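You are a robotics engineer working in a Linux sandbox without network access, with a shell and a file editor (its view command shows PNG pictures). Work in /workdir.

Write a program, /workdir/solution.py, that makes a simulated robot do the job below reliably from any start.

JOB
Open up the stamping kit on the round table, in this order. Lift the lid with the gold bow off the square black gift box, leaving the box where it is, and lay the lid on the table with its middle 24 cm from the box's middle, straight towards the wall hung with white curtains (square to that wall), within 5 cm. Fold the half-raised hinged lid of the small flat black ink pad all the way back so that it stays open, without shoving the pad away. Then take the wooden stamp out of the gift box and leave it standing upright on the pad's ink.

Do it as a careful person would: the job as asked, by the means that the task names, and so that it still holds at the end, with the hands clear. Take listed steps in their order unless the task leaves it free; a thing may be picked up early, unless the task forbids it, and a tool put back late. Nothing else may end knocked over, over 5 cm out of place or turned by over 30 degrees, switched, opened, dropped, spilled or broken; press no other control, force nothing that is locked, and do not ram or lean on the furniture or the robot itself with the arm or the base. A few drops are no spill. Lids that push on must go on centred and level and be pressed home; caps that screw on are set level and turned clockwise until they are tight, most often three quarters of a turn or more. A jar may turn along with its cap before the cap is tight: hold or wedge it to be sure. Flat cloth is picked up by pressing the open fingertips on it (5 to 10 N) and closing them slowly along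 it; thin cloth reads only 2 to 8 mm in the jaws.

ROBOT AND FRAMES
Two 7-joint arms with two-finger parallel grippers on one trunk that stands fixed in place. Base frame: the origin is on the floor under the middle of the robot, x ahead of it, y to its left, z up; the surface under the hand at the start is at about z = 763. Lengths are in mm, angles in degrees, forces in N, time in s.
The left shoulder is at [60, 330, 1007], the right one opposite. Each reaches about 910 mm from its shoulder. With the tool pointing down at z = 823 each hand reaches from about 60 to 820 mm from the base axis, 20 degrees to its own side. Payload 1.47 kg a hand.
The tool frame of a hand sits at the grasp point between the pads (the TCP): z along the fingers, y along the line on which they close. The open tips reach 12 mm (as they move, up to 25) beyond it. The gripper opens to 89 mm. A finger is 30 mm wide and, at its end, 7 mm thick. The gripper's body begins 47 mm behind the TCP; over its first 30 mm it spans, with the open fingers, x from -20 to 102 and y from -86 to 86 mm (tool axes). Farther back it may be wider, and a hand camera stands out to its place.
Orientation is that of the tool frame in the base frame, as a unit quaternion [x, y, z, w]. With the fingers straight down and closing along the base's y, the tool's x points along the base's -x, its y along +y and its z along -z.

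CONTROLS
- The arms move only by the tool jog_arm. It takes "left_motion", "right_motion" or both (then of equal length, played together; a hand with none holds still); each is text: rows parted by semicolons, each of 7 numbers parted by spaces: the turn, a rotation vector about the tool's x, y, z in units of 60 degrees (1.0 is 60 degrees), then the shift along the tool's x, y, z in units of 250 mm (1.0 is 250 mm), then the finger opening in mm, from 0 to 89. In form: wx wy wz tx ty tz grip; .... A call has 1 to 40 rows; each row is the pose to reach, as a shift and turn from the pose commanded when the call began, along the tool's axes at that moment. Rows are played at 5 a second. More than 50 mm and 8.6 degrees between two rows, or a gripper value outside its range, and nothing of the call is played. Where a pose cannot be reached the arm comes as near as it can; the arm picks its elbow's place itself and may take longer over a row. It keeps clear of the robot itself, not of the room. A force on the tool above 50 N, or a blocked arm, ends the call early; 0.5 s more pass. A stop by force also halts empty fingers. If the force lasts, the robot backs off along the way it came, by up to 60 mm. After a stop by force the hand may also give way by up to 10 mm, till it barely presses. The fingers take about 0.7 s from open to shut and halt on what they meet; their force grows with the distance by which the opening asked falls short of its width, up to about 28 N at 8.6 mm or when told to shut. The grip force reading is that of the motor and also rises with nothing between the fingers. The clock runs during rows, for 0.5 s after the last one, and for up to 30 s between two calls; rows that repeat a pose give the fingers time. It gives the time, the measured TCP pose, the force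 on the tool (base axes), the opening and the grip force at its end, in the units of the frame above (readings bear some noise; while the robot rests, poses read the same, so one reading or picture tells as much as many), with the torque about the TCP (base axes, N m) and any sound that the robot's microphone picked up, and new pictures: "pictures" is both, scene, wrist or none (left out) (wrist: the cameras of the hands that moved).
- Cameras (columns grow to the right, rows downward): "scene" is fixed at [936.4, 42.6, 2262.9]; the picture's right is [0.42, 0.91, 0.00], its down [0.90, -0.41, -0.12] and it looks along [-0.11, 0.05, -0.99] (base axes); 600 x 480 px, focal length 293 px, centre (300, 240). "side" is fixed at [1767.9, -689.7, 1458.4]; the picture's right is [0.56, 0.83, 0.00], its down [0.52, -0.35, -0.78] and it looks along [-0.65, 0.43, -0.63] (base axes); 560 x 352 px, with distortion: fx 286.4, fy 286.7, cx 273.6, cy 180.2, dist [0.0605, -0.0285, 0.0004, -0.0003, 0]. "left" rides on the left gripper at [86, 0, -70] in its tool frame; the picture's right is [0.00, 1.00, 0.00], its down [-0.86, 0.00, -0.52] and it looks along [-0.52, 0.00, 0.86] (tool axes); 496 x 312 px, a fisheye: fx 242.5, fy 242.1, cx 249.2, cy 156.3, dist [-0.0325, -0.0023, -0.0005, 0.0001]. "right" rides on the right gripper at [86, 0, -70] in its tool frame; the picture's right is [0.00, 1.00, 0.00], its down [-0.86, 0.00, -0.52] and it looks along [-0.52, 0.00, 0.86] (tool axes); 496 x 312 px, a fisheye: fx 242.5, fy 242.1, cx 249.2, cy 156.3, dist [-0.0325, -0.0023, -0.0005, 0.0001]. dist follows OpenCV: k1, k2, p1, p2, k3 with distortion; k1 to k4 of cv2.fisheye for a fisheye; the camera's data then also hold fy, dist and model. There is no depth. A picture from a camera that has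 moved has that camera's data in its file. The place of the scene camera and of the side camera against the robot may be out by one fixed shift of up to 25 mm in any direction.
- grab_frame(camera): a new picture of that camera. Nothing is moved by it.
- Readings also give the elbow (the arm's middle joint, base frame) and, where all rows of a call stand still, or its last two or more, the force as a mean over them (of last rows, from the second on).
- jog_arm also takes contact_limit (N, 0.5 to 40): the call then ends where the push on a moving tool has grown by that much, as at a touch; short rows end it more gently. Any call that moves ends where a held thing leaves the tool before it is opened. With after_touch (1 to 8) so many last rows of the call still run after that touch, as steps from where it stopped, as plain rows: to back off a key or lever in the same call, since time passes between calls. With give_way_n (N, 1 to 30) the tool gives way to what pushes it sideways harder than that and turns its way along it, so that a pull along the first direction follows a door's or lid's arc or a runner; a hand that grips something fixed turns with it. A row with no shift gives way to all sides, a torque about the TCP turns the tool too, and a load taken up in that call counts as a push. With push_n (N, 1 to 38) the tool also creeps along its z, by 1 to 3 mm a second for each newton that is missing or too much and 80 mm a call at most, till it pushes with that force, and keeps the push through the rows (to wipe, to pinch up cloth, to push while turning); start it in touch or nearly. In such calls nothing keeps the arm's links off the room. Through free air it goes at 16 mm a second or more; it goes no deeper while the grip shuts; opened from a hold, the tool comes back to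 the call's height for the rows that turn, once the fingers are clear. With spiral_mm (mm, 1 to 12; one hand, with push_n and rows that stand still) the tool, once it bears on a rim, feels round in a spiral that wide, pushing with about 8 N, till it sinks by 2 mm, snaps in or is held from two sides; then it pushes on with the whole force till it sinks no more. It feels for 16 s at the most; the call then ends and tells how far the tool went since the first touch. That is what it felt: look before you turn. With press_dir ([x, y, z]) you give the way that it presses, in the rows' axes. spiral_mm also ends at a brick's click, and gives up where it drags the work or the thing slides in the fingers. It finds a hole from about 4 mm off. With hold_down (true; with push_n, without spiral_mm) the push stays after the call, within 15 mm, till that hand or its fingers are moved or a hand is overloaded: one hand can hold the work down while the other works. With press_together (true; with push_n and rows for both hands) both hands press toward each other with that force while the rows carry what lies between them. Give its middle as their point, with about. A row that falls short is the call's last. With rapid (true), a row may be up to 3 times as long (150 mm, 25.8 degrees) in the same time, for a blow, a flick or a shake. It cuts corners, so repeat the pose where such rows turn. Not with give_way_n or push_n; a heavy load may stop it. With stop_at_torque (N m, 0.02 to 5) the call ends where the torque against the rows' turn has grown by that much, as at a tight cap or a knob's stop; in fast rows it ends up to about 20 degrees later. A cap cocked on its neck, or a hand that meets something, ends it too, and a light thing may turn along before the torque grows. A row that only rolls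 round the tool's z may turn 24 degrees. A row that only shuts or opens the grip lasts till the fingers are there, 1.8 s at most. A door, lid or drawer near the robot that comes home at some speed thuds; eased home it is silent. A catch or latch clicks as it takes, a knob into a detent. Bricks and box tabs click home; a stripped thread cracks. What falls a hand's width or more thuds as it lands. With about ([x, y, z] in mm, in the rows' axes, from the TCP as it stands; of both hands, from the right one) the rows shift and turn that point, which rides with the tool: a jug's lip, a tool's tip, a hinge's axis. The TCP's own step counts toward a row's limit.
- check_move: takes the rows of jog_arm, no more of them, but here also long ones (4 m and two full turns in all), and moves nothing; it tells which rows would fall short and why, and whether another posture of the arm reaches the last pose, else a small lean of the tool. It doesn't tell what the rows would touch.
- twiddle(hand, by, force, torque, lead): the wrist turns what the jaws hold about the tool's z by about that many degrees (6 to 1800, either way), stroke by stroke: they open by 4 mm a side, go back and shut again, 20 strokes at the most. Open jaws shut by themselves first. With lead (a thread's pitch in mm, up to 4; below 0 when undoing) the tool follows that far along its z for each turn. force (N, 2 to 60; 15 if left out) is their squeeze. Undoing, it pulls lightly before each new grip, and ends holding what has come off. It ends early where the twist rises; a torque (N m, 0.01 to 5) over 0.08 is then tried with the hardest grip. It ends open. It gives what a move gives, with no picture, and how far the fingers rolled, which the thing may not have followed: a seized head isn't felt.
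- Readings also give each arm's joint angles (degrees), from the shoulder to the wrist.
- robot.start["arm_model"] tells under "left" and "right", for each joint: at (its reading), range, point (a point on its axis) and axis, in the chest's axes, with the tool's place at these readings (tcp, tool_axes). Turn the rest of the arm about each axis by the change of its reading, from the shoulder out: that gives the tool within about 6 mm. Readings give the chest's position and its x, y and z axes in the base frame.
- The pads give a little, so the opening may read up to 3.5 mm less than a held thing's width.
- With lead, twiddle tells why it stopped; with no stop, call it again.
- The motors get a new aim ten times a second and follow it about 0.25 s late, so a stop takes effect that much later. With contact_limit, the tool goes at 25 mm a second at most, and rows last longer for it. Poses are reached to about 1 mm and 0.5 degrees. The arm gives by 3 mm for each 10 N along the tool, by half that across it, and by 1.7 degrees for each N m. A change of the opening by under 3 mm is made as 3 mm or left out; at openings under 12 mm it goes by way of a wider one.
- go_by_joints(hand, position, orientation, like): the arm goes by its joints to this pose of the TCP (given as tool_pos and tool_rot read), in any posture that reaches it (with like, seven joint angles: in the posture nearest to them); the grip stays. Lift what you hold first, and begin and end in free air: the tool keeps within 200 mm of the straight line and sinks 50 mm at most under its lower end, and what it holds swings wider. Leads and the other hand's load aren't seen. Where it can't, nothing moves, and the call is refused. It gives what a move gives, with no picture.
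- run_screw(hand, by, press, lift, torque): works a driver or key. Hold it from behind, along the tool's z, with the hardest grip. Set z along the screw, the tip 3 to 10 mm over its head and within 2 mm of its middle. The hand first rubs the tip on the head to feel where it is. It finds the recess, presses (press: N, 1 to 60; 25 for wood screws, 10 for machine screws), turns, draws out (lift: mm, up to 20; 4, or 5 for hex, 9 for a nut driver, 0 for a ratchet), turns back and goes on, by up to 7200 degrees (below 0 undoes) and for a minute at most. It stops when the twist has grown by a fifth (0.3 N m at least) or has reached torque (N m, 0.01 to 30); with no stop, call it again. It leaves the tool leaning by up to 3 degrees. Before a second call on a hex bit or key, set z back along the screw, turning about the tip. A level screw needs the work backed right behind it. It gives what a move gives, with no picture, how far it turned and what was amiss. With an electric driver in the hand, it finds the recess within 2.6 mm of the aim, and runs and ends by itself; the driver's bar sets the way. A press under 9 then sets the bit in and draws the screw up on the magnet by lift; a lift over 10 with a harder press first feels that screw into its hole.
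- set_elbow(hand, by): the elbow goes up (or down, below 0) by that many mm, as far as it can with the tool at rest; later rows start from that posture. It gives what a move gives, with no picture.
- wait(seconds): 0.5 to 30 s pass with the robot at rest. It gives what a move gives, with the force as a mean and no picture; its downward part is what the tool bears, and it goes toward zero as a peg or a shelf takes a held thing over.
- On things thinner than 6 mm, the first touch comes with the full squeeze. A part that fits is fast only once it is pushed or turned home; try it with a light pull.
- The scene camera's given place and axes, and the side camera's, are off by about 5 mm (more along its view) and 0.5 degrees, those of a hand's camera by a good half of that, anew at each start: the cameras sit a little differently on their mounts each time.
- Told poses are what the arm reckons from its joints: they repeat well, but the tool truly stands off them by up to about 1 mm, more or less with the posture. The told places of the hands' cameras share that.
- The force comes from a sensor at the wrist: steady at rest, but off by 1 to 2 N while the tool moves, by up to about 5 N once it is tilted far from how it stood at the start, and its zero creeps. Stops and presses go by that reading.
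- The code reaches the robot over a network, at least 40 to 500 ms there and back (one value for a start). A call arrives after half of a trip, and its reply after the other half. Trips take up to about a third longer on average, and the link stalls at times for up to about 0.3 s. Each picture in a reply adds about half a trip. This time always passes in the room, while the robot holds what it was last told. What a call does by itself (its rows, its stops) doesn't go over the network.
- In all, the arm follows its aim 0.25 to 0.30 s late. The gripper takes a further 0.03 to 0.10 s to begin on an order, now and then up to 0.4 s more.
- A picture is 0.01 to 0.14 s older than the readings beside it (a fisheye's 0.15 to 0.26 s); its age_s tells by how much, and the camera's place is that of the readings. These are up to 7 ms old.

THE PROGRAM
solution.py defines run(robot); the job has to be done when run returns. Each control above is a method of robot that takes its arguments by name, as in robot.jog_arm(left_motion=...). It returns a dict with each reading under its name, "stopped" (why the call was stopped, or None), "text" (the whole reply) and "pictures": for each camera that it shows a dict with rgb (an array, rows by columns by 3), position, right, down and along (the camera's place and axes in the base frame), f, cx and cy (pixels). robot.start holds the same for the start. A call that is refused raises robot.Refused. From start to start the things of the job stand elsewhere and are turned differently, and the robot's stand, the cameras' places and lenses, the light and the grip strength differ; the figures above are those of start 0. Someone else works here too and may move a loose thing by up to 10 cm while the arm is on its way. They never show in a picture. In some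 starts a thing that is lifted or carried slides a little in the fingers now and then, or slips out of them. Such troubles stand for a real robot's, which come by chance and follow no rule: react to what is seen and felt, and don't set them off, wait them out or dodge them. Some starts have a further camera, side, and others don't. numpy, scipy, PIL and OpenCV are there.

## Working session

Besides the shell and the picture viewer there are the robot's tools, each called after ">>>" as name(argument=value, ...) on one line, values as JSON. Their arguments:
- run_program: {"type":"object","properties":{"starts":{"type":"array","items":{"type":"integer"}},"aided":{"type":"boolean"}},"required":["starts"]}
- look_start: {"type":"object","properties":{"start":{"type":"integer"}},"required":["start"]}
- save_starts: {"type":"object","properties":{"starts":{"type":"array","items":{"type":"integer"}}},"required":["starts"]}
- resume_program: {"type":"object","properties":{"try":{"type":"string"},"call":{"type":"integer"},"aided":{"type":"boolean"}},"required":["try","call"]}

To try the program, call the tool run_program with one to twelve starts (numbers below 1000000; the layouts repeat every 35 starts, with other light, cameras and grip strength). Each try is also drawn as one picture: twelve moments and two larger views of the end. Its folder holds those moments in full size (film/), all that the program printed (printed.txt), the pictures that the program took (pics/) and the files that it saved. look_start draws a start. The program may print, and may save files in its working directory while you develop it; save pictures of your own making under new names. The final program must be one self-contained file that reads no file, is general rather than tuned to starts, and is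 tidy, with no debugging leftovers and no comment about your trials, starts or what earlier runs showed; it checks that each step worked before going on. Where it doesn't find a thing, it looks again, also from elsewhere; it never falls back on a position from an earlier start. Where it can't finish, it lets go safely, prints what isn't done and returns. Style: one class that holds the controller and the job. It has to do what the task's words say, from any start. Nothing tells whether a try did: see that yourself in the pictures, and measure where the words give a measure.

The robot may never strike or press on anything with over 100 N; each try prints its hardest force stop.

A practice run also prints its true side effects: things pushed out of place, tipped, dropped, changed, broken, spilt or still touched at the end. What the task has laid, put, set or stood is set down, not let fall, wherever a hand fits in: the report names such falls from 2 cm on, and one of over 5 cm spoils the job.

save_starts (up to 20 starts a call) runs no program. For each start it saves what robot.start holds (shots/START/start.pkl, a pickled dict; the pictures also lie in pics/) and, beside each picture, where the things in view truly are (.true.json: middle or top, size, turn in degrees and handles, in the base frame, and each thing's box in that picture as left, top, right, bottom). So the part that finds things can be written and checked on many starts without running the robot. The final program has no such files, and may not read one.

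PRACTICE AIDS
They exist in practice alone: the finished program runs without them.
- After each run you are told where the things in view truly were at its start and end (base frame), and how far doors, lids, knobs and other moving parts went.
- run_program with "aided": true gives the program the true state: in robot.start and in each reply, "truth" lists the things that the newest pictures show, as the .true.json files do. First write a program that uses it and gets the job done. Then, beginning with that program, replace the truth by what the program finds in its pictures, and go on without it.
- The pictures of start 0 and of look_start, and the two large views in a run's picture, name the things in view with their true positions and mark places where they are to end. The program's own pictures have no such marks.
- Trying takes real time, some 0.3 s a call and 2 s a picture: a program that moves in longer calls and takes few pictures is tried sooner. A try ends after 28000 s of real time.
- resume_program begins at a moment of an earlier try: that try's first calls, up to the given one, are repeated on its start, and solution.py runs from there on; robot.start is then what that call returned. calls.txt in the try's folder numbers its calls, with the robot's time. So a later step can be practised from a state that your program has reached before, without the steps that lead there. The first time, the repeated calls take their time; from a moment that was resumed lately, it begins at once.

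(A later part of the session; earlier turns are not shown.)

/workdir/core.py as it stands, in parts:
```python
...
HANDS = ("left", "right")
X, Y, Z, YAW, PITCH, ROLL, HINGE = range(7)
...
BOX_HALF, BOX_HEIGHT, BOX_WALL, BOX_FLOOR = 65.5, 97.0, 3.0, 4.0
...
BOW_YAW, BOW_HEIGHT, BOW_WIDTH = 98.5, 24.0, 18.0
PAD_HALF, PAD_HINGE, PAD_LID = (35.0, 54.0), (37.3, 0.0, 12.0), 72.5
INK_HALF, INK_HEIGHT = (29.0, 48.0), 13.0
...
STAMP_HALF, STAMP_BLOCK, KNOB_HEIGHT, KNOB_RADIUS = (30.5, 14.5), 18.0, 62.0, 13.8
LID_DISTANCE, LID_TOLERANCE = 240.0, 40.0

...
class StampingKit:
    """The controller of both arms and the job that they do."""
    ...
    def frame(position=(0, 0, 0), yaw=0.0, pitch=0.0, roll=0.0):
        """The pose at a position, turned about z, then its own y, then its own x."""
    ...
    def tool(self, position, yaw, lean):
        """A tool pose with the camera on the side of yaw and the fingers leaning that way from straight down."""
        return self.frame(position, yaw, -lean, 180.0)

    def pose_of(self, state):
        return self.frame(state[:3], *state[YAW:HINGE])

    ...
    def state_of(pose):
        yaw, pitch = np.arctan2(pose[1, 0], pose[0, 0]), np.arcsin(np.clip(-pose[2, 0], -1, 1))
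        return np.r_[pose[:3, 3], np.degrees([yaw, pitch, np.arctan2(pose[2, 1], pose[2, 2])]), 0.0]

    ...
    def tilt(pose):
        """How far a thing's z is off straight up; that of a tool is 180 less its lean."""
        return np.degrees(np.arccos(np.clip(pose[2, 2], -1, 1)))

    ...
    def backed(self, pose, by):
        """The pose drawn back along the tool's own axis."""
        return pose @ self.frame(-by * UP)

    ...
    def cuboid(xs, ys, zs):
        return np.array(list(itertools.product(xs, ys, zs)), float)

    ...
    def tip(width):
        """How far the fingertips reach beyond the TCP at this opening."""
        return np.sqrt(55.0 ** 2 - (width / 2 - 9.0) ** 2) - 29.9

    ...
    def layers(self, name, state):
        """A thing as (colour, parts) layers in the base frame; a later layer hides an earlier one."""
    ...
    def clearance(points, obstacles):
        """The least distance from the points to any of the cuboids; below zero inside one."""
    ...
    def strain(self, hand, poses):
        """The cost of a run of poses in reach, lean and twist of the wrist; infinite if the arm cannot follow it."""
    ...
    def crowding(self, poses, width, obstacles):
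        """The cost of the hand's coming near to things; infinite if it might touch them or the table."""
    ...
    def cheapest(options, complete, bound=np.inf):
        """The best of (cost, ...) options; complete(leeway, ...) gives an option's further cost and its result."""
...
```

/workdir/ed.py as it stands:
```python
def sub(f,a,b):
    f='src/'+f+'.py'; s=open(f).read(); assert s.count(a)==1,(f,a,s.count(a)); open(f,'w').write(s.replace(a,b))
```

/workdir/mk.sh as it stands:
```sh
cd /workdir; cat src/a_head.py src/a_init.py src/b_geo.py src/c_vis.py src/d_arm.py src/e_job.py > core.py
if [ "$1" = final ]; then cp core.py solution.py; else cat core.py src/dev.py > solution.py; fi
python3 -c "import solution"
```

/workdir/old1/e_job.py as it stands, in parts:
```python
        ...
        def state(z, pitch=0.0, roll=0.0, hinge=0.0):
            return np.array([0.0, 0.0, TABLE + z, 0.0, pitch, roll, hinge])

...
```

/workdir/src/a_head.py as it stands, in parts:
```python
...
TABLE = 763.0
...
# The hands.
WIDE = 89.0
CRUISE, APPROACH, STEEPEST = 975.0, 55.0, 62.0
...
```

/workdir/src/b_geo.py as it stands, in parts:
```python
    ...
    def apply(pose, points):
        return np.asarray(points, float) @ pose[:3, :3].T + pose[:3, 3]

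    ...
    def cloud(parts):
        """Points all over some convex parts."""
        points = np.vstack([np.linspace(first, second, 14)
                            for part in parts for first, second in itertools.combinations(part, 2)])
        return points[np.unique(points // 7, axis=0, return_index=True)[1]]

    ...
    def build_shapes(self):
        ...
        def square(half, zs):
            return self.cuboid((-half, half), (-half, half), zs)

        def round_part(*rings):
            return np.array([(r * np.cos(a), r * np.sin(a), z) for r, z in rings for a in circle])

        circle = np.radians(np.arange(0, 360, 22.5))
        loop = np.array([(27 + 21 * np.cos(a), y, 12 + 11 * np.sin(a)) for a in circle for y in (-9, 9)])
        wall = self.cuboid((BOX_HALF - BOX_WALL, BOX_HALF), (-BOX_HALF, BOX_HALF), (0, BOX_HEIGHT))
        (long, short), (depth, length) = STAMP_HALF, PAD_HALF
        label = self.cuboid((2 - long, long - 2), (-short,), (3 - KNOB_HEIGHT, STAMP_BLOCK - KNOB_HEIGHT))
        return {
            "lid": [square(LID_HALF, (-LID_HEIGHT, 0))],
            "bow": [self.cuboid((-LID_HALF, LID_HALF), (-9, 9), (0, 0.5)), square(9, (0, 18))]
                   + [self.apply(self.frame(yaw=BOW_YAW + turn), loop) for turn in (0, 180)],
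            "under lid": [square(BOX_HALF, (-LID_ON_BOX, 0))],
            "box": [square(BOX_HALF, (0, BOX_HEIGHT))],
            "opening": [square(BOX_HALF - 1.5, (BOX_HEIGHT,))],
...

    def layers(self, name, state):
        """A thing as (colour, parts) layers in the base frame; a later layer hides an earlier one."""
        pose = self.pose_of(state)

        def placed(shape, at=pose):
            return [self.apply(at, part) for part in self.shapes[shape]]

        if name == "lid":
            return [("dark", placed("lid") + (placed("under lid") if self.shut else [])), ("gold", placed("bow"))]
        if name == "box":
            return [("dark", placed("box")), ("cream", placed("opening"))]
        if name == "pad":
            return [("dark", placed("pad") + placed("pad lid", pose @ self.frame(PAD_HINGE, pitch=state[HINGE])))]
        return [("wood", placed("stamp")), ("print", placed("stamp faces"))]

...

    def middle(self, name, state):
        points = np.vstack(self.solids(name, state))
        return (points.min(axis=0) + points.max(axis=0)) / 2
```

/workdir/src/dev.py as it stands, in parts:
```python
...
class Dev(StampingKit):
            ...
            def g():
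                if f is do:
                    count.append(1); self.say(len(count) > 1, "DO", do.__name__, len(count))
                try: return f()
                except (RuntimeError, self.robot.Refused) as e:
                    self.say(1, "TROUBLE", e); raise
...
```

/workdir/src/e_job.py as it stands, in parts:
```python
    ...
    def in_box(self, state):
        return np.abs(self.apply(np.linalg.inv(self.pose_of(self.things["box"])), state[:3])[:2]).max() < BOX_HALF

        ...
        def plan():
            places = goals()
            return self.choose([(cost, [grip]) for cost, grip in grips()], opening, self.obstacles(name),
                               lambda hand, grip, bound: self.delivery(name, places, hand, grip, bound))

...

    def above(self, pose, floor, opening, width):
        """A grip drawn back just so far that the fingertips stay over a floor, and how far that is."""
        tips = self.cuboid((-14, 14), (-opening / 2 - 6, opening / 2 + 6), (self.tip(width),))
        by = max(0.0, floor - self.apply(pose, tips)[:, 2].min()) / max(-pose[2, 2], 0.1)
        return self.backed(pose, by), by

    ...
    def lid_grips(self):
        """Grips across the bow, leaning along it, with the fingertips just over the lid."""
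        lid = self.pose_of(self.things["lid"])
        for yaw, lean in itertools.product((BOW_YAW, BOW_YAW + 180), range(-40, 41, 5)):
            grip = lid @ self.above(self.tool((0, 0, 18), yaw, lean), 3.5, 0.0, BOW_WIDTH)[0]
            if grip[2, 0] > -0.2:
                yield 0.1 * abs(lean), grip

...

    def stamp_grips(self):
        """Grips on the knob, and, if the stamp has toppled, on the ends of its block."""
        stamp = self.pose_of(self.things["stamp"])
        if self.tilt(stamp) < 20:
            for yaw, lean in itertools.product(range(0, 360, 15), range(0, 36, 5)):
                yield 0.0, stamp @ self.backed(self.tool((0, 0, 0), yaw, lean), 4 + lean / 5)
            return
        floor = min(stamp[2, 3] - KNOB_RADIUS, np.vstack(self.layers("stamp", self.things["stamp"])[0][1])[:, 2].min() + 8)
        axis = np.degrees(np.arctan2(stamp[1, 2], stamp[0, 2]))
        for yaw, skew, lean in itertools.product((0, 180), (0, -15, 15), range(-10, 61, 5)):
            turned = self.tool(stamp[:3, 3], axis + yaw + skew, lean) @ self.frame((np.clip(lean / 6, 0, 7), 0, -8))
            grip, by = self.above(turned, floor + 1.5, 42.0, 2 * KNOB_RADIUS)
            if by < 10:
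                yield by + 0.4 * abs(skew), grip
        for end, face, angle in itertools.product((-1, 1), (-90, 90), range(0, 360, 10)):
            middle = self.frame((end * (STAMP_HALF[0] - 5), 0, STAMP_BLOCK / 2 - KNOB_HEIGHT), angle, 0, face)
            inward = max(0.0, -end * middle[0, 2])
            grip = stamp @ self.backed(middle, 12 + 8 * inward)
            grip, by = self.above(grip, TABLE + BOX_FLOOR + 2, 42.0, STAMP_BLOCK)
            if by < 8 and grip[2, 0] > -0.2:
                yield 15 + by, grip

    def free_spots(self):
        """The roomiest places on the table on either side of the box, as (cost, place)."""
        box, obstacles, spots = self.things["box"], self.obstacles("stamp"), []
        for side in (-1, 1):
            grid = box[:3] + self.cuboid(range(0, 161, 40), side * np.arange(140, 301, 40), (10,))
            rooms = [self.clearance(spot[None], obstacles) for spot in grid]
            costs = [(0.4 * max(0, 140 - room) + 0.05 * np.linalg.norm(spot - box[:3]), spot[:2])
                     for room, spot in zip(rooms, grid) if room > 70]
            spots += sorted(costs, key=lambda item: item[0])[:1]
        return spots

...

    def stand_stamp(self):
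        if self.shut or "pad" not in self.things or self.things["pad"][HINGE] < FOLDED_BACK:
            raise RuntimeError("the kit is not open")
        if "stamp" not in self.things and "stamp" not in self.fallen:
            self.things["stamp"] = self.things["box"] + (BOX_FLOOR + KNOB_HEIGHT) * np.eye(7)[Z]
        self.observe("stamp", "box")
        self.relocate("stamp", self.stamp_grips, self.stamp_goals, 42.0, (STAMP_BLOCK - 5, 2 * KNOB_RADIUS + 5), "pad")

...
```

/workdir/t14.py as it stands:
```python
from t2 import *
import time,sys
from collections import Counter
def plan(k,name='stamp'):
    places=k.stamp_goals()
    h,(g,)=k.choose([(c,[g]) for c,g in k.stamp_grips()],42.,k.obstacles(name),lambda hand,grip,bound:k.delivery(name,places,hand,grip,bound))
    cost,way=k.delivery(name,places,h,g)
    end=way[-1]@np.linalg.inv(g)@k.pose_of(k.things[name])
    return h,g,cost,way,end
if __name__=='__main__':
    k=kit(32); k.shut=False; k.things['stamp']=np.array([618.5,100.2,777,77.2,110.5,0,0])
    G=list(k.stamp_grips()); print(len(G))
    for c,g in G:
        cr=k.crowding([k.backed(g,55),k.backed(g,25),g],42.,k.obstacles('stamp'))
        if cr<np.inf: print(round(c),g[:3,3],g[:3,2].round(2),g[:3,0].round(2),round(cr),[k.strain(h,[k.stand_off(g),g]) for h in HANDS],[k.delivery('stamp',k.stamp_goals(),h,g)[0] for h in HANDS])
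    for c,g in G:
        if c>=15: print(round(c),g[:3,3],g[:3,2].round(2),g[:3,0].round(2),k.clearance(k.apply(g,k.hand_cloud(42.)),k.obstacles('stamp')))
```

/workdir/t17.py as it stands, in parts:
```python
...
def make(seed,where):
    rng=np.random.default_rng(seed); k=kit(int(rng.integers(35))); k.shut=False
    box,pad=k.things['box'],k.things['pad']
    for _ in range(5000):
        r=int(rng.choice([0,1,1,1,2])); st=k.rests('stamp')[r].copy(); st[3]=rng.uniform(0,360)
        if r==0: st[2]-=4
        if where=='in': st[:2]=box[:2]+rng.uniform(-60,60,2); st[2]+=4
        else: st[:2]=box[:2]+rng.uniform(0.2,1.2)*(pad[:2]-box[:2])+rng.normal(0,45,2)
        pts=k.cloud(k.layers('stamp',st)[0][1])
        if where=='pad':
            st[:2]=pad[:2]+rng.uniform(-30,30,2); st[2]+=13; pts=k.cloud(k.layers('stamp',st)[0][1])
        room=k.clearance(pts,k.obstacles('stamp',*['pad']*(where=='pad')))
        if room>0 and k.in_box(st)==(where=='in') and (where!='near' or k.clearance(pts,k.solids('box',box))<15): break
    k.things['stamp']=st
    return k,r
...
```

```bash
cd /workdir; cat > e8.py <<'E'
from ed import sub
sub('d_arm','''        """The cost of the hand's coming near to things; infinite if it might touch them or the table."""''','''        """The cost of the hand's coming near to things; high if it might brush them, infinite if it would hit them."""''')
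sub('d_arm','''        return np.inf if min(room, points[:, 2].min() - TABLE) < 4 else 1.5 * max(0, 25 - room)
''','''        if room < -1.4 or points[:, 2].min() < TABLE + 4:
            return np.inf
        return 1.5 * max(0, 25 - room) + 60 * max(0, 4 - room)
''')
E
python3 e8.py; sed -i 's/42\.0/STAMP_OPENING/g; s/46\.0/BOW_OPENING/' src/e_job.py; sed -i 's/^WIDE = 89.0/WIDE, BOW_OPENING, STAMP_OPENING = 89.0, 46.0, 38.0/' src/a_head.py; sed -i 's/42\./STAMP_OPENING/' t14.py; sh mk.sh; cat > t18.py <<'E'
from t17 import *
for seed in (9,28,32,41):
    k,r=make(seed,'out'); print(seed,r,k.things)
    for step in range(3):
        try: h,g,cost,way,end=plan(k)
        except RuntimeError: print('X'); break
        print('  ',h,round(cost),'grip',g[:3,3],g[:3,2],'end',end[:3,3],'knob dir %.0f'%np.degrees(np.arctan2(end[1,2],end[0,2]))); k.things['stamp']=k.state_of(end)
E
python3 t18.py
```

```text
9 1 {'box': array([520., 120., 763.,   0.,   0.,   0.,   0.]), 'lid': array([760., 120., 791.,  90.,   0.,   0.,   0.]), 'pad': array([ 664.8,  -15. ,  763. , -105. ,    0. ,    0. ,  178. ]), 'stamp': array([717.7, -70.3, 776.8, 317.8,   0. ,  90. ,   0. ])}
   left 179 grip [728.8  -8.9 797.4] [ 0.3 -0.2 -0.9] end [520.  340.  777.5] knob dir 180
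   right 20 grip [513.  338.1 789.8] [ 0.8  0.2 -0.5] end [664.8 -15.  838. ] knob dir 93
   right 2 grip [663.9 -15.5 843.9] [ 0.2  0.1 -1. ] end [664.8 -15.  838. ] knob dir -178
28 2 {'box': array([520., 170., 763.,   0.,   0.,   0.,   0.]), 'lid': array([760., 170., 791.,  90.,   0.,   0.,   0.]), 'pad': array([504.8, -40.8, 763. , -45. ,   0. ,   0. , 178. ]), 'stamp': array([413.8, 137.7, 776.8,   6. , 111. ,   0. ,   0. ])}
   left 179 grip [411.3 137.5 791.4] [ 0.2  0.  -1. ] end [520.  390.  776.6] knob dir 180
   left 161 grip [520.  390.  789.2] [-0. -0. -1.] end [520.  390.  776.6] knob dir 180
   left 161 grip [520.  390.  789.2] [-0. -0. -1.] end [520.  390.  776.6] knob dir 180
32 2 {'box': array([570., 120., 763.,   0.,   0.,   0.,   0.]), 'lid': array([810., 120., 791.,  90.,   0.,   0.,   0.]), 'pad': array([505.2, -34. , 763. , -62. ,   0. ,   0. , 178. ]), 'stamp': array([581.6,  19.5, 776.8, 114.1, 111. ,   0. ,   0. ])}
   left 165 grip [581.8  18.3 790.5] [-0.   0.1 -1. ] end [570.  340.  776.6] knob dir 180
   left 161 grip [570.  340.  789.2] [ 0. -0. -1.] end [570.  340.  776.6] knob dir 180
   left 161 grip [570.  340.  789.2] [-0. -0. -1.] end [570.  340.  776.6] knob dir 180
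41 2 {'box': array([520., 170., 763.,   0.,   0.,   0.,   0.]), 'lid': array([760., 170., 791.,  90.,   0.,   0.,   0.]), 'pad': array([504.8, -40.8, 763. , -45. ,   0. ,   0. , 178. ]), 'stamp': array([568.7,  13.5, 776.8, 297.5, 111. ,   0. ,   0. ])}
   left 173 grip [547.2  40.3 836.7] [ 0.1  0.5 -0.9] end [520.  390.  776.6] knob dir 180
   left 161 grip [520.  390.  789.2] [-0. -0. -1.] end [520.  390.  776.6] knob dir -180
   left 161 grip [520.  390.  789.2] [ 0. -0. -1.] end [520.  390.  776.6] knob dir 180
```

```bash
cd /workdir; python3 - <<'E'
s=open('src/e_job.py').read()
a=s.index('    def free_spots(self):'); b=s.index('    def stand_stamp(self):')
s=s[:a]+'''    def free_spots(self, yaw, lean):
        """On either side of the box, the free place where a hand so turned takes things best; as (cost, place)."""
        box, obstacles = self.things["box"], self.obstacles("stamp")
        for side in (-1, 1):
            options = []
            for spot in box[:3] + self.cuboid(range(0, 161, 40), side * np.arange(140, 301, 40), (25,)):
                grip, room = self.tool(spot, yaw, lean), self.clearance(spot[None], obstacles)
                cost = min(self.strain(hand, [grip]) for hand in HANDS) + 0.4 * max(0, 120 - room)
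                options.append((cost + 0.05 * np.linalg.norm(spot - box[:3]) if room > 65 else np.inf, grip))
            cost, grip = self.cheapest(options, lambda _, grip: (self.crowding([grip], 50, obstacles), grip))
            if grip is not None:
                yield cost, grip[:2, 3]

    def stamp_goals(self):
        """Upright on the ink; failing that on a free spot, upright or with its knob to the robot, for a new grip."""
        pad, stamp = self.things["pad"], self.things["stamp"]
        ink = np.r_[pad[:2], TABLE + INK_HEIGHT + KNOB_HEIGHT]
        goals = [(abs(skew), self.frame(ink, pad[YAW] + yaw + skew)) for yaw in (-90, 90) for skew in (0, -12, 12)]
        goals += [(70 + cost, self.frame((*spot, TABLE + KNOB_HEIGHT), yaw))
                  for cost, spot in self.free_spots(0.0, 0.0) for yaw in range(0, 360, 30)]
        lowest = np.vstack(self.layers("stamp", stamp)[0][1])[:, 2].min()
        lying = self.pose_of(np.r_[0.0, 0.0, stamp[Z] - lowest, stamp[YAW:]])
        if self.tilt(lying) > TOPPLED:
            foot_way = np.degrees(np.arctan2(-lying[1, 2], -lying[0, 2]))
            goals += [(150 + cost + 0.3 * abs(yaw), self.frame((*spot, TABLE), yaw - foot_way) @ lying)
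                      for yaw in range(-60, 61, 30) for cost, spot in self.free_spots(yaw, 55.0)]
        return goals

'''+s[b:]
s=s.replace('self.tilt(stamp) < 20','self.tilt(stamp) < TOPPLED')
open('src/e_job.py','w').write(s)
from ed import sub
sub('a_head','LID_DISTANCE,','TOPPLED = 35.0\nLID_DISTANCE,')
E
sh mk.sh; time python3 t17.py 60 out near in pad
```

```text
out [((0, 'i'), 11), ((1, 'i'), 16), ((1, 'li'), 17), ((1, 'lui'), 2), ((2, 'i'), 5), ((2, 'li'), 9)] max 3s []
near [((0, 'i'), 14), ((1, 'i'), 7), ((1, 'li'), 26), ((1, 'lui'), 3), ((1, 'ui'), 2), ((2, 'i'), 2), ((2, 'li'), 3), ((2, 'lui'), 1), ((2, 'luuu'), 2)] max 2s [34, 57]
in [((0, 'i'), 13), ((1, 'i'), 9), ((1, 'li'), 22), ((1, 'lui'), 1), ((1, 'luuu'), 1), ((1, 'ui'), 2), ((2, 'i'), 1), ((2, 'li'), 9), ((2, 'lui'), 2)] max 2s [57]
pad [((0, 'i'), 9), ((1, 'i'), 28), ((1, 'li'), 6), ((1, 'ui'), 4), ((2, 'i'), 5), ((2, 'li'), 7), ((2, 'ui'), 1)] max 2s []
real	3m12.228s
user	6m1.398s
sys	0m3.386s
```

```bash
cd /workdir; grep -n "obstacles\|box hull\|solids(\"box\"" src/*.py | grep -v dev.py
```

```text
src/b_geo.py:98:            "box hull": [self.apply(self.frame(yaw=turn), wall) for turn in (0, 90, 180, 270)],
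src/c_vis.py:166:            for wall in self.solids("box", box):
src/d_arm.py:63:    def obstacles(self, *but):
src/d_arm.py:68:    def clearance(points, obstacles):
src/d_arm.py:71:        for corners in obstacles:
src/d_arm.py:79:    def headroom(points, obstacles):
src/d_arm.py:80:        """How far the points have to rise to pass well over the table and the obstacles."""
src/d_arm.py:82:        for corners in obstacles:
src/d_arm.py:100:    def crowding(self, poses, width, obstacles):
src/d_arm.py:103:        points = points[points[:, 2] < max([TABLE] + [corners[:, 2].max() for corners in obstacles]) + 25]
src/d_arm.py:106:        room = self.clearance(points, obstacles)
src/d_arm.py:123:    def choose(self, moves, width, obstacles, sequel=None):
src/d_arm.py:126:            cost = self.crowding([self.backed(poses[0], APPROACH), self.backed(poses[0], 25), *poses], width, obstacles)
src/d_arm.py:144:        points, obstacles = np.vstack([load, self.hand_cloud(30)]), self.obstacles(name)
src/d_arm.py:147:        heights = [pose[2, 3] + self.headroom(self.apply(pose, points), obstacles) for pose in way]
src/d_arm.py:153:            cost = self.crowding([end, self.backed(end, APPROACH)], 50, self.obstacles(name))
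src/e_job.py:181:            return self.choose([(cost, [grip]) for cost, grip in grips()], opening, self.obstacles(name),
src/e_job.py:275:        pad, obstacles = self.things["pad"], self.obstacles("pad")
src/e_job.py:277:            if self.clearance(self.cloud(self.solids("pad", np.r_[pad[:HINGE], angle])[1:]), obstacles) < 7:
src/e_job.py:283:        hand, poses = self.line_up("pad", lambda: self.choose(list(self.sweeps()), 0.0, self.obstacles("pad")), 0.0)
src/e_job.py:320:        box, obstacles = self.things["box"], self.obstacles("stamp")
src/e_job.py:324:                grip, room = self.tool(spot, yaw, lean), self.clearance(spot[None], obstacles)
src/e_job.py:327:            cost, grip = self.cheapest(options, lambda _, grip: (self.crowding([grip], 50, obstacles), grip))
```

```bash
cd /workdir; cat > e9.py <<'E'
from ed import sub
sub('b_geo','''            "box hull": [self.apply(self.frame(yaw=turn), wall) for turn in (0, 90, 180, 270)],
''','''            "box hull": [square(BOX_HALF, (0, BOX_HEIGHT))],
            "box walls": walls(BOX_HALF),
            "box pit": walls(BOX_HALF + 40),
''')
sub('b_geo','''        wall = self.cuboid((BOX_HALF - BOX_WALL, BOX_HALF), (-BOX_HALF, BOX_HALF), (0, BOX_HEIGHT))
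''','')
sub('b_geo','''        def round_part(*rings):
''','''        def walls(outer):
            wall = self.cuboid((BOX_HALF - BOX_WALL, outer), (-outer, outer), (0, BOX_HEIGHT))
            return [self.apply(self.frame(yaw=turn), wall) for turn in (0, 90, 180, 270)]

        def round_part(*rings):
''')
s=open('src/b_geo.py').read()
a=s.index('    def layers(self'); b=s.index('    def middle(')
s=s[:a]+'''    def placed(self, shape, state):
        """A shape's parts in the base frame."""
        pose = self.pose_of(state)
        if shape == "pad lid":
            pose = pose @ self.frame(PAD_HINGE, pitch=state[HINGE])
        return [self.apply(pose, part) for part in self.shapes[shape]]

    def layers(self, name, state):
        """A thing as (colour, parts) layers in the base frame; a later layer hides an earlier one."""
        layers = {"lid": [("dark", ["lid"] + ["under lid"] * self.shut), ("gold", ["bow"])],
                  "box": [("dark", ["box"]), ("cream", ["opening"])],
                  "pad": [("dark", ["pad", "pad lid"])],
                  "stamp": [("wood", ["stamp"]), ("print", ["stamp faces"])]}[name]
        return [(colour, [part for shape in shapes for part in self.placed(shape, state)]) for colour, shapes in layers]

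    def body(self, name, state):
        return self.layers(name, state)[0][1]

    def solids(self, name, state):
        """A thing as cuboids in the base frame."""
        return self.placed(name + " hull", state) if name in ("lid", "stamp") else self.body(name, state)

'''+s[b:]
s=s.replace('''            "box hull": [square(BOX_HALF, (0, BOX_HEIGHT))],
''','')
open('src/b_geo.py','w').write(s)
import re
for f in ('c_vis','d_arm','e_job'):
    s=open('src/%s.py'%f).read()
    s=re.sub(r'self\.layers\(([^()]*)\)\[0\]\[1\]',r'self.body(\1)',s)
    open('src/%s.py'%f,'w').write(s)
sub('c_vis','self.solids("box", box)','self.placed("box walls", box)')
sub('d_arm','''    def obstacles(self, *but):
        """The known things as cuboids, but for the named ones."""
        return [part for name, state in self.things.items() if name not in but for part in self.solids(name, state)]
''','''    def obstacles(self, *but):
        """The known things as cuboids, but for the named ones."""
        return [part for name, state in self.things.items() if name not in but for part in self.solids(name, state)]

    def surroundings(self, name):
        """The obstacles to taking a thing; round one that is inside it, the box is four thick walls."""
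        if not self.in_box(self.things[name]):
            return self.obstacles(name)
        return self.obstacles(name, "box") + self.placed("box pit", self.things["box"])
''')
sub('d_arm','room < -1.4','room < -4')
sub('e_job','opening, self.obstacles(name),','opening, self.surroundings(name),')
sub('e_job','self.cloud(self.solids("pad", np.r_[pad[:HINGE], angle])[1:])','self.cloud(self.placed("pad lid", np.r_[pad[:HINGE], angle]))')
E
python3 e9.py; sh mk.sh; grep -n "layers(" src/[b-e]_*.py; sed -i "s/STAMP_OPENING,k.obstacles(name)/STAMP_OPENING,k.surroundings(name)/" t14.py; sed -i "s/room=k.clearance(pts,k.obstacles('stamp',\*\['pad'\]\*(where=='pad')))/room=k.clearance(pts,k.obstacles('stamp','box',*['pad']*(where=='pad'))+(k.placed('box pit',box) if where=='in' else k.solids('box',box)))/" t17.py; time python3 t17.py 60 near in
```

```text
src/b_geo.py:118:    def layers(self, name, state):
src/b_geo.py:127:        return self.layers(name, state)[0][1]
src/c_vis.py:182:            layers = self.layers(name, trial)
src/c_vis.py:186:        return state, np.mean([self.quality(view, self.layers(name, state)) for view in views])
src/c_vis.py:198:            layers = self.layers(name, guess)
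near [((0, 'i'), 14), ((1, 'i'), 6), ((1, 'li'), 26), ((1, 'lui'), 3), ((1, 'ui'), 1), ((2, 'i'), 2), ((2, 'li'), 5), ((2, 'lui'), 1), ((2, 'luuu'), 2)] max 2s [34, 57]
in [((0, 'i'), 13), ((1, 'X'), 29), ((1, 'li'), 5), ((2, 'X'), 9), ((2, 'li'), 4)] max 1s [1, 2, 4, 5, 6, 7, 9, 10, 11, 12, 13, 14, 15, 16, 18, 19, 20, 21, 22, 23, 26, 33, 37, 38, 39, 40, 42, 43, 44, 47, 48, 49, 51, 53, 54, 55, 57, 59]
real	1m51.088s
user	3m25.881s
sys	0m3.358s
```

```bash
cd /workdir; python3 - <<'E'
s=open('src/e_job.py').read()
a=s.index('    def stamp_grips(self):'); b=s.index('    def free_spots(')
s=s[:a]+'''    def stamp_grips(self):
        """Grips on the knob, and, if the stamp has toppled, on the ends of its block; skew ones suit tight places."""
        stamp = self.pose_of(self.things["stamp"])
        if self.tilt(stamp) < TOPPLED:
            for yaw, lean in itertools.product(range(0, 360, 15), range(0, 36, 5)):
                yield 0.0, stamp @ self.backed(self.tool((0, 0, 0), yaw, lean), 4 + lean / 5)
            return
        floor = min(stamp[2, 3] - KNOB_RADIUS, np.vstack(self.body("stamp", self.things["stamp"]))[:, 2].min() + 8) + 1.5
        axis = np.degrees(np.arctan2(stamp[1, 2], stamp[0, 2]))
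        for yaw, skew, lean, roll in itertools.product((0, 180), range(-45, 46, 15), range(-10, 61, 5), (0, -14, 14)):
            turned = self.tool(stamp[:3, 3], axis + yaw + skew, lean) @ self.frame(roll=roll)
            grip, by = self.above(turned @ self.frame((np.clip(lean / 6, 0, 7), 0, -8)), floor, STAMP_OPENING)
            if by < 12:
                yield by + 0.1 * skew ** 2 + 6 * abs(roll), grip
        for end, face, angle, skew, roll in itertools.product((-1, 1), (-90, 90), range(0, 360, 10), (0, -20, 20), (0, -14, 14)):
            middle = self.frame((end * (STAMP_HALF[0] - 5), 0, STAMP_BLOCK / 2 - KNOB_HEIGHT), angle, 0, face)
            inward = max(0.0, -end * middle[0, 2])
            turned = stamp @ middle @ self.frame(yaw=skew, roll=roll)
            grip, by = self.above(self.backed(turned, 12 + 8 * inward), TABLE + BOX_FLOOR + 2, STAMP_OPENING)
            if by < 8 and grip[2, 0] > -0.2:
                yield 15 + by + 0.1 * skew ** 2 + 6 * abs(roll), grip

'''+s[b:]
open('src/e_job.py','w').write(s)
from ed import sub
sub('e_job','''    def above(self, pose, floor, opening, width):''','''    def above(self, pose, floor, opening):''')
sub('e_job','(self.tip(width),))','(self.tip(BOW_WIDTH),))')
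sub('e_job','3.5, 0.0, BOW_WIDTH)','3.5, 0.0)')
sub('e_job','''    def free_spots(self, yaw, lean):
        """On either side of the box, the free place where a hand so turned takes things best; as (cost, place)."""
        box, obstacles = self.things["box"], self.obstacles("stamp")
''','''    def free_spots(self, yaw, lean):
        """On either side of the box, the free place where a hand so turned takes things best; as (cost, place)."""
        box, obstacles, hand = self.things["box"], self.obstacles("stamp"), HANDS[int(self.things["pad"][Y] < 0)]
''')
sub('e_job','''cost = min(self.strain(hand, [grip]) for hand in HANDS) + 0.4''','''cost = min(self.strain(taker, [grip]) + 60 * (taker != hand) for taker in HANDS) + 0.4''')
E
sh mk.sh; python3 -c "
from core import *
print([round(float(StampingKit.tip(w)),1) for w in (0,18,27.6,38,46,89)])"; time python3 t17.py 60 near in
```

```text
[24.4, 25.1, 24.9, 24.2, 23.3, 12.1]
near [((0, 'i'), 14), ((1, 'i'), 9), ((1, 'li'), 25), ((1, 'ui'), 2), ((2, 'i'), 5), ((2, 'li'), 5)] max 2s []
in [((0, 'i'), 13), ((1, 'X'), 16), ((1, 'li'), 17), ((1, 'lui'), 1), ((2, 'li'), 13)] max 2s [1, 7, 14, 15, 19, 21, 22, 33, 37, 40, 43, 44, 49, 53, 54, 57]
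real	2m29.721s
user	4m41.480s
sys	0m2.899s
```

>>> run_program(starts=[31,32,34,35,36,37,38,39], aided=true)

```text
start 31: the program ran to its end; ended at 332 s after 154 calls; force stops 0; side effects: none; picture: runs/014_start31/film.png
truly, at the start (base frame, mm): box lid middle [520.0, 170.0, 860.0], turned -90.0 degrees; far round table top [1051.0, 168.0, 763.0], turned -90.0 degrees; ink pad lid middle [747.0, -104.0, 813.0], turned to 70.0 degrees (shut 0.0, open 178.0); ink pad top [729.0, -132.0, 776.0], turned -33.0 degrees; gift box middle [520.0, 170.0, 811.0], turned -90.0 degrees
truly, at the end (base frame, mm): box lid middle [759.0, 168.0, 789.0], turned 1.0 degrees; far round table top [1051.0, 168.0, 763.0], turned -90.0 degrees; ink pad lid middle [770.0, -69.0, 766.0], turned to 178.0 degrees (shut 0.0, open 178.0); rubber stamp middle [729.0, -132.0, 815.0], turned -34.0 degrees; ink pad top [729.0, -132.0, 776.0], turned -33.0 degrees; gift box middle [519.0, 170.0, 811.0], turned -90.0 degrees
truly, parts that move: ink pad lid turns from 0 (shut) to 178 (open) degrees: 70 at the start, 70 to 178 on the way, 178 at the end; pointed stand chandelier turns from -35 (shut) to 35 (open) degrees: 0 at the start, 0 to 0 on the way, 0 at the end
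[125s] TEST DROP stamp 0.31 [582.5  76.6 950.8]
[129s] TROUBLE the stamp slipped out of the fingers
[129s] DO stand_stamp 2
[129s] SURVEY stamp
[149s] #20 EXAMINE stamp True [ 652.2 -109.   776.7  338.1   -6.2  107.7    0. ] truth [659.0, -87.0, 781.0] 156.0 102 
[198s] DO stand_stamp 3
[215s] #29 spot stamp 0.76 False [523.1 -56.8 776.7 -88.3  -6.2 107.7   0. ] q0.00 truth [466.0, -23.0, 777.0] 95.0 92 
[273s] DO stand_stamp 4

start 32: the program ran to its end; ended at 237 s after 123 calls; force stops 0; side effects: none; picture: runs/014_start32/film.png
truly, at the start (base frame, mm): box lid middle [520.0, 120.0, 860.0], turned -90.0 degrees; far round table top [1051.0, 118.0, 763.0], turned -90.0 degrees; ink pad lid middle [566.0, -72.0, 813.0], turned to 70.0 degrees (shut 0.0, open 178.0); ink pad top [600.0, -77.0, 776.0], turned 83.0 degrees; gift box middle [520.0, 120.0, 811.0], turned -90.0 degrees; ink pad middle [600.0, -77.0, 771.0], turned 83.0 degrees
truly, at the end (base frame, mm): box lid middle [758.0, 119.0, 789.0], turned 1.0 degrees; far round table top [1051.0, 118.0, 763.0], turned -90.0 degrees; ink pad lid middle [524.0, -75.0, 766.0], turned to 178.0 degrees (shut 0.0, open 178.0); rubber stamp middle [600.0, -79.0, 815.0], turned -95.0 degrees; ink pad top [599.0, -82.0, 776.0], turned 85.0 degrees; gift box middle [520.0, 122.0, 811.0], turned -89.0 degrees
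truly, parts that move: ink pad lid turns from 0 (shut) to 178 (open) degrees: 70 at the start, 70 to 178 on the way, 178 at the end; pointed stand chandelier turns from -35 (shut) to 35 (open) degrees: 0 at the start, 0 to 0 on the way, 0 at the end
[99s] TEST DROP stamp 0.68 [574.5 -13.7 936.9]
[101s] MOVED ink pad [600.0, -77.0, 771.0] 83.0 -> [599.0, -82.0, 771.0] 85.0 0
[101s] heard: thud
[102s] TROUBLE the stamp slipped out of the fingers
[102s] DO stand_stamp 2
[102s] SURVEY stamp
[115s] #19 EXAMINE stamp True [622.3 104.  776.6  89.8 110.5   1.4   0. ] truth [620.0, 83.0, 785.0] 88.0 110 
[168s] DO stand_stamp 3

start 34: the program ran to its end; ended at 301 s after 177 calls; force stops 0; side effects: none; picture: runs/014_start34/film.png
truly, at the start (base frame, mm): box lid middle [520.0, 120.0, 860.0], turned -90.0 degrees; far round table top [1051.0, 118.0, 763.0], turned -90.0 degrees; ink pad lid middle [745.0, -244.0, 813.0], turned to 70.0 degrees (shut 0.0, open 178.0); ink pad top [713.0, -233.0, 776.0], turned -110.0 degrees; gift box middle [520.0, 120.0, 811.0], turned -90.0 degrees
truly, at the end (base frame, mm): box lid middle [756.0, 119.0, 789.0], turned 1.0 degrees; far round table top [1051.0, 118.0, 763.0], turned -90.0 degrees; ink pad lid middle [784.0, -258.0, 766.0], turned to 178.0 degrees (shut 0.0, open 178.0); rubber stamp middle [711.0, -232.0, 815.0], turned -108.0 degrees; ink pad top [713.0, -233.0, 776.0], turned -110.0 degrees; gift box middle [519.0, 125.0, 811.0], turned -89.0 degrees
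truly, parts that move: ink pad lid turns from 0 (shut) to 178 (open) degrees: 70 at the start, 70 to 178 on the way, 178 at the end; pointed stand chandelier turns from -35 (shut) to 35 (open) degrees: 0 at the start, 0 to 0 on the way, 0 at the end
[99s] TEST DROP stamp 0.12 [545.3  75.7 949. ]
[102s] TROUBLE the stamp slipped out of the fingers
[102s] DO stand_stamp 2
[102s] SURVEY stamp
[113s] #20 EXAMINE stamp True [543.7 168.2 780.6  90.  112.8   1.7   0. ] truth [541.0, 147.0, 789.0] 87.0 110 
[132s] stopped: stopped in row 7 (left hand): the held thing left the tool; the comman [([544.6, 130.8, 885.2], 0.0)]
[132s] TROUBLE the stamp slipped out of the fingers
[132s] DO stand_stamp 3
[132s] SURVEY stamp
[142s] #26 EXAMINE stamp True [544.  170.7 780.6  87.5 112.2   1.3   0. ] truth [541.0, 149.0, 789.0] 85.0 110 
[189s] DO stand_stamp 4
[246s] DO stand_stamp 5

start 35: the program ran to its end; ended at 392 s after 243 calls; force stops 0; side effects: stamp tipped; picture: runs/014_start35/film.png
truly, at the start (base frame, mm): box lid middle [520.0, 120.0, 860.0], turned -90.0 degrees; far round table top [1051.0, 118.0, 763.0], turned -90.0 degrees; ink pad lid middle [406.0, -28.0, 813.0], turned to 70.0 degrees (shut 0.0, open 178.0); ink pad top [372.0, -33.0, 776.0], turned -80.0 degrees; gift box middle [520.0, 120.0, 811.0], turned -90.0 degrees; ink pad middle [372.0, -33.0, 771.0], turned -80.0 degrees
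truly, at the end (base frame, mm): box lid middle [758.0, 119.0, 789.0], turned 1.0 degrees; far round table top [1051.0, 118.0, 763.0], turned -90.0 degrees; ink pad lid middle [444.0, -20.0, 766.0], turned to 178.0 degrees (shut 0.0, open 178.0); rubber stamp middle [680.0, -74.0, 777.0], turned 94.0 degrees; ink pad top [370.0, -35.0, 776.0], turned -78.0 degrees; gift box middle [519.0, 120.0, 811.0], turned -90.0 degrees
truly, parts that move: ink pad lid turns from 0 (shut) to 178 (open) degrees: 70 at the start, 70 to 178 on the way, 178 at the end; pointed stand chandelier turns from -35 (shut) to 35 (open) degrees: 0 at the start, 0 to 0 on the way, 0 at the end
 slipped out of the fingers
[93s] DO stand_stamp 2
[93s] SURVEY stamp
[104s] #19 EXAMINE stamp True [504.8   3.2 776.8  92.6  -8.9 118.5   0. ] truth [481.0, 3.0, 779.0] -83.0 95 
[113s] #22 spot stamp 0.76 False [502.5   1.7 776.8  98.3  -8.9 118.5   0. ] q0.71 truth [481.0, 3.0, 779.0] -83.0 95 
[125s] #25 spot stamp 0.76 False [502.1   1.1 776.8  98.3  -8.9 118.5   0. ] q0.64 truth [481.0, 3.0, 779.0] -83.0 95 
[137s] #28 spot stamp 0.76 False [502.7   2.2 776.8  97.9  -8.9 118.5   0. ] q0.71 truth [481.0, 3.0, 779.0] -83.0 95 
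[149s] #31 spot stamp 0.76 False [502.1   1.9 776.8  97.3  -8.9 118.5   0. ] q0.67 truth [481.0, 3.0, 779.0] -83.0 95 
[154s] TROUBLE the stamp does not stay where it is seen
[154s] DO stand_stamp 3
[202s] DO stand_stamp 4
[214s] #42 spot stamp 0.76 False [655.8 -77.  776.8 -87.7  -8.9 118.5   0. ] q0.70 truth [680.0, -74.0, 777.0] 94.0 92 
[228s] #45 spot stamp 0.76 False [654.4 -76.9 776.8 -88.7  -8.9 118.5   0. ] q0.73 truth [680.0, -74.0, 777.0] 94.0 92 
[246s] #48 spot stamp 0.76 False [655.3 -75.7 776.8 -88.6  -8.9 118.5   0. ] q0.70 truth [680.0, -74.0, 777.0] 94.0 92 
[258s] #51 spot stamp 0.76 False [656.3 -76.6 776.8 -89.3  -8.9 118.5   0. ] q0.71 truth [680.0, -74.0, 777.0] 94.0 92 
[264s] TROUBLE the stamp does not stay where it is seen
[268s] DO stand_stamp 5
[278s] #57 spot stamp 0.76 False [655.2 -76.2 776.8 -89.   -8.9 118.5   0. ] q0.71 truth [680.0, -74.0, 777.0] 94.0 92 
[290s] #60 spot stamp 0.76 False [655.7 -76.6 776.8 -89.5  -8.9 118.5   0. ] q0.70 truth [680.0, -74.0, 777.0] 94.0 92 
[302s] #63 spot stamp 0.76 False [655.3 -76.3 776.8 -87.9  -8.9 118.5   0. ] q0.72 truth [680.0, -74.0, 777.0] 94.0 92 
[314s] #66 spot stamp 0.76 False [655.9 -75.4 776.8 -88.7  -8.9 118.5   0. ] q0.68 truth [680.0, -74.0, 777.0] 94.0 92 
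[321s] TROUBLE the stamp does not stay where it is seen
[324s] DO stand_stamp 6
[332s] #72 spot stamp 0.76 False [656.  -76.6 776.8 -89.3  -8.9 118.5   0. ] q0.72 truth [680.0, -74.0, 777.0] 94.0 92 
[345s] #75 spot stamp 0.76 False [656.3 -76.4 776.8 -88.7  -8.9 118.5   0. ] q0.70 truth [680.0, -74.0, 777.0] 94.0 92 
[358s] #78 spot stamp 0.76 False [654.1 -76.1 776.8 -89.4  -8.9 118.5   0. ] q0.72 truth [680.0, -74.0, 777.0] 94.0 92 
[370s] #81 spot stamp 0.76 False [656.1 -76.4 776.8 -88.6  -8.9 118.5   0. ] q0.70 truth [680.0, -74.0, 777.0] 94.0 92 
[376s] TROUBLE the stamp does not stay where it is seen
Not done: standing the stamp on the ink (the stamp does not stay where it is seen).

start 36: the program ran to its end; ended at 219 s after 122 calls; force stops 0; side effects: none; picture: runs/014_start36/film.png
truly, at the start (base frame, mm): box lid middle [570.0, 120.0, 860.0], turned -90.0 degrees; far round table top [1101.0, 118.0, 763.0], turned -90.0 degrees; ink pad lid middle [575.0, -106.0, 813.0], turned to 70.0 degrees (shut 0.0, open 178.0); ink pad top [609.0, -102.0, 776.0], turned 96.0 degrees; gift box middle [570.0, 120.0, 811.0], turned -90.0 degrees; ink pad middle [609.0, -102.0, 771.0], turned 96.0 degrees
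truly, at the end (base frame, mm): box lid middle [808.0, 118.0, 789.0], turned 2.0 degrees; far round table top [1101.0, 118.0, 763.0], turned -90.0 degrees; ink pad lid middle [535.0, -110.0, 766.0], turned to 178.0 degrees (shut 0.0, open 178.0); rubber stamp middle [610.0, -100.0, 815.0], turned 98.0 degrees; ink pad top [609.0, -103.0, 776.0], turned 96.0 degrees; gift box middle [569.0, 121.0, 811.0], turned -89.0 degrees
truly, parts that move: ink pad lid turns from 0 (shut) to 178 (open) degrees: 70 at the start, 70 to 178 on the way, 178 at the end; pointed stand chandelier turns from -35 (shut) to 35 (open) degrees: 0 at the start, 0 to 0 on the way, 0 at the end
[103s] TEST DROP stamp 0.48 [589.3  13.4 949.9]
[105s] heard: thud
[106s] TROUBLE the stamp slipped out of the fingers
[106s] DO stand_stamp 2
[106s] SURVEY stamp
[116s] #20 EXAMINE stamp True [674.1 -62.9 776.7 317.8 110.2   3.2   0. ] truth [657.0, -47.0, 785.0] 133.0 110 
[164s] DO stand_stamp 3

start 37: the program ran to its end; ended at 176 s after 99 calls; force stops 0; side effects: none; picture: runs/014_start37/film.png
truly, at the start (base frame, mm): box lid middle [570.0, 170.0, 860.0], turned -90.0 degrees; far round table top [1101.0, 168.0, 763.0], turned -90.0 degrees; ink pad lid middle [651.0, -347.0, 813.0], turned to 70.0 degrees (shut 0.0, open 178.0); ink pad top [626.0, -324.0, 776.0], turned -133.0 degrees; ink pad middle [626.0, -324.0, 771.0], turned -133.0 degrees
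truly, at the end (base frame, mm): box lid middle [809.0, 169.0, 789.0], turned 0.0 degrees; far round table top [1101.0, 168.0, 763.0], turned -90.0 degrees; ink pad lid middle [681.0, -375.0, 766.0], turned to 178.0 degrees (shut 0.0, open 178.0); rubber stamp middle [622.0, -321.0, 815.0], turned -132.0 degrees; ink pad top [626.0, -324.0, 776.0], turned -133.0 degrees; ink pad middle [626.0, -324.0, 771.0], turned -133.0 degrees; gift box middle [569.0, 170.0, 811.0], turned -90.0 degrees
truly, parts that move: ink pad lid turns from 0 (shut) to 178 (open) degrees: 70 at the start, 70 to 178 on the way, 178 at the end; pointed stand chandelier turns from -35 (shut) to 35 (open) degrees: 0 at the start, 0 to 0 on the way, 0 at the end
[103s] TEST DROP stamp 0.42 [592.3 -36.1 871.8]
[106s] TROUBLE the stamp slipped out of the fingers
[106s] DO stand_stamp 2
[106s] SURVEY stamp
[117s] #20 EXAMINE stamp True [594.5 -39.6 825.   99.4   0.    0.    0. ] truth [594.0, -40.0, 801.0] -81.0 0

start 38: the program ran to its end; ended at 217 s after 115 calls; force stops 0; side effects: none; picture: runs/014_start38/film.png
truly, at the start (base frame, mm): box lid middle [520.0, 120.0, 860.0], turned -90.0 degrees; far round table top [1051.0, 118.0, 763.0], turned -90.0 degrees; ink pad lid middle [361.0, -76.0, 813.0], turned to 70.0 degrees (shut 0.0, open 178.0); ink pad top [377.0, -46.0, 776.0], turned 152.0 degrees; gift box middle [520.0, 120.0, 811.0], turned -90.0 degrees; ink pad middle [377.0, -46.0, 771.0], turned 152.0 degrees
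truly, at the end (base frame, mm): box lid middle [759.0, 119.0, 789.0], turned 1.0 degrees; far round table top [1051.0, 118.0, 763.0], turned -90.0 degrees; ink pad lid middle [330.0, -118.0, 766.0], turned to 178.0 degrees (shut 0.0, open 178.0); rubber stamp middle [371.0, -53.0, 815.0], turned -36.0 degrees; ink pad top [371.0, -55.0, 776.0], turned 146.0 degrees; gift box middle [519.0, 120.0, 811.0], turned -90.0 degrees
truly, parts that move: ink pad lid turns from 0 (shut) to 178 (open) degrees: 70 at the start, 70 to 178 on the way, 178 at the end; pointed stand chandelier turns from -35 (shut) to 35 (open) degrees: 0 at the start, 0 to 0 on the way, 0 at the end
[101s] TEST DROP stamp 0.48 [451.7  40.8 948. ]
[103s] MOVED ink pad [376.0, -46.0, 771.0] 152.0 -> [371.0, -55.0, 771.0] 146.0 0
[104s] TROUBLE the stamp slipped out of the fingers
[104s] DO stand_stamp 2
[104s] SURVEY stamp
[116s] #19 EXAMINE stamp True [413.4   4.4 778.9 336.7   9.8  94.7   0. ] truth [421.0, 28.0, 777.0] -25.0 92 
[162s] DO stand_stamp 3

start 39: the program ran to its end; ended at 206 s after 97 calls; force stops 0; side effects: none; picture: runs/014_start39/film.png
truly, at the start (base frame, mm): box lid middle [570.0, 120.0, 860.0], turned -90.0 degrees; far round table top [1101.0, 118.0, 763.0], turned -90.0 degrees; ink pad lid middle [621.0, -280.0, 813.0], turned to 70.0 degrees (shut 0.0, open 178.0); ink pad top [655.0, -284.0, 776.0], turned 84.0 degrees; ink pad middle [655.0, -284.0, 771.0], turned 84.0 degrees
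truly, at the end (base frame, mm): box lid middle [808.0, 119.0, 789.0], turned 1.0 degrees; far round table top [1101.0, 118.0, 763.0], turned -90.0 degrees; ink pad lid middle [582.0, -284.0, 766.0], turned to 178.0 degrees (shut 0.0, open 178.0); rubber stamp middle [655.0, -282.0, 815.0], turned -95.0 degrees; ink pad top [656.0, -291.0, 776.0], turned 85.0 degrees; ink pad middle [656.0, -291.0, 771.0], turned 85.0 degrees; gift box middle [569.0, 120.0, 811.0], turned -89.0 degrees
truly, parts that move: ink pad lid turns from 0 (shut) to 178 (open) degrees: 70 at the start, 70 to 178 on the way, 178 at the end; pointed stand chandelier turns from -35 (shut) to 35 (open) degrees: 0 at the start, 0 to 0 on the way, 0 at the end
[121s] TEST DROP stamp 0.97 [ 649.8 -271.3  870.9]
[125s] MOVED ink pad [655.0, -284.0, 771.0] 84.0 -> [656.0, -291.0, 771.0] 85.0 0
[125s] TROUBLE the stamp slipped out of the fingers
[125s] DO stand_stamp 2
[125s] SURVEY stamp
[127s] stopped: stopped in row 3 (right hand): the held thing left the tool; the comma [([653.8, -279.9, 927.8], 0.0)]
[127s] TROUBLE the right hand cannot rise
[127s] DO stand_stamp 3
[127s] SURVEY stamp
[140s] #19 EXAMINE stamp True [ 651.2 -279.5  837.2   86.9   -0.    -0.     0. ] truth [653.0, -279.0, 815.0] -93.0 0
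```

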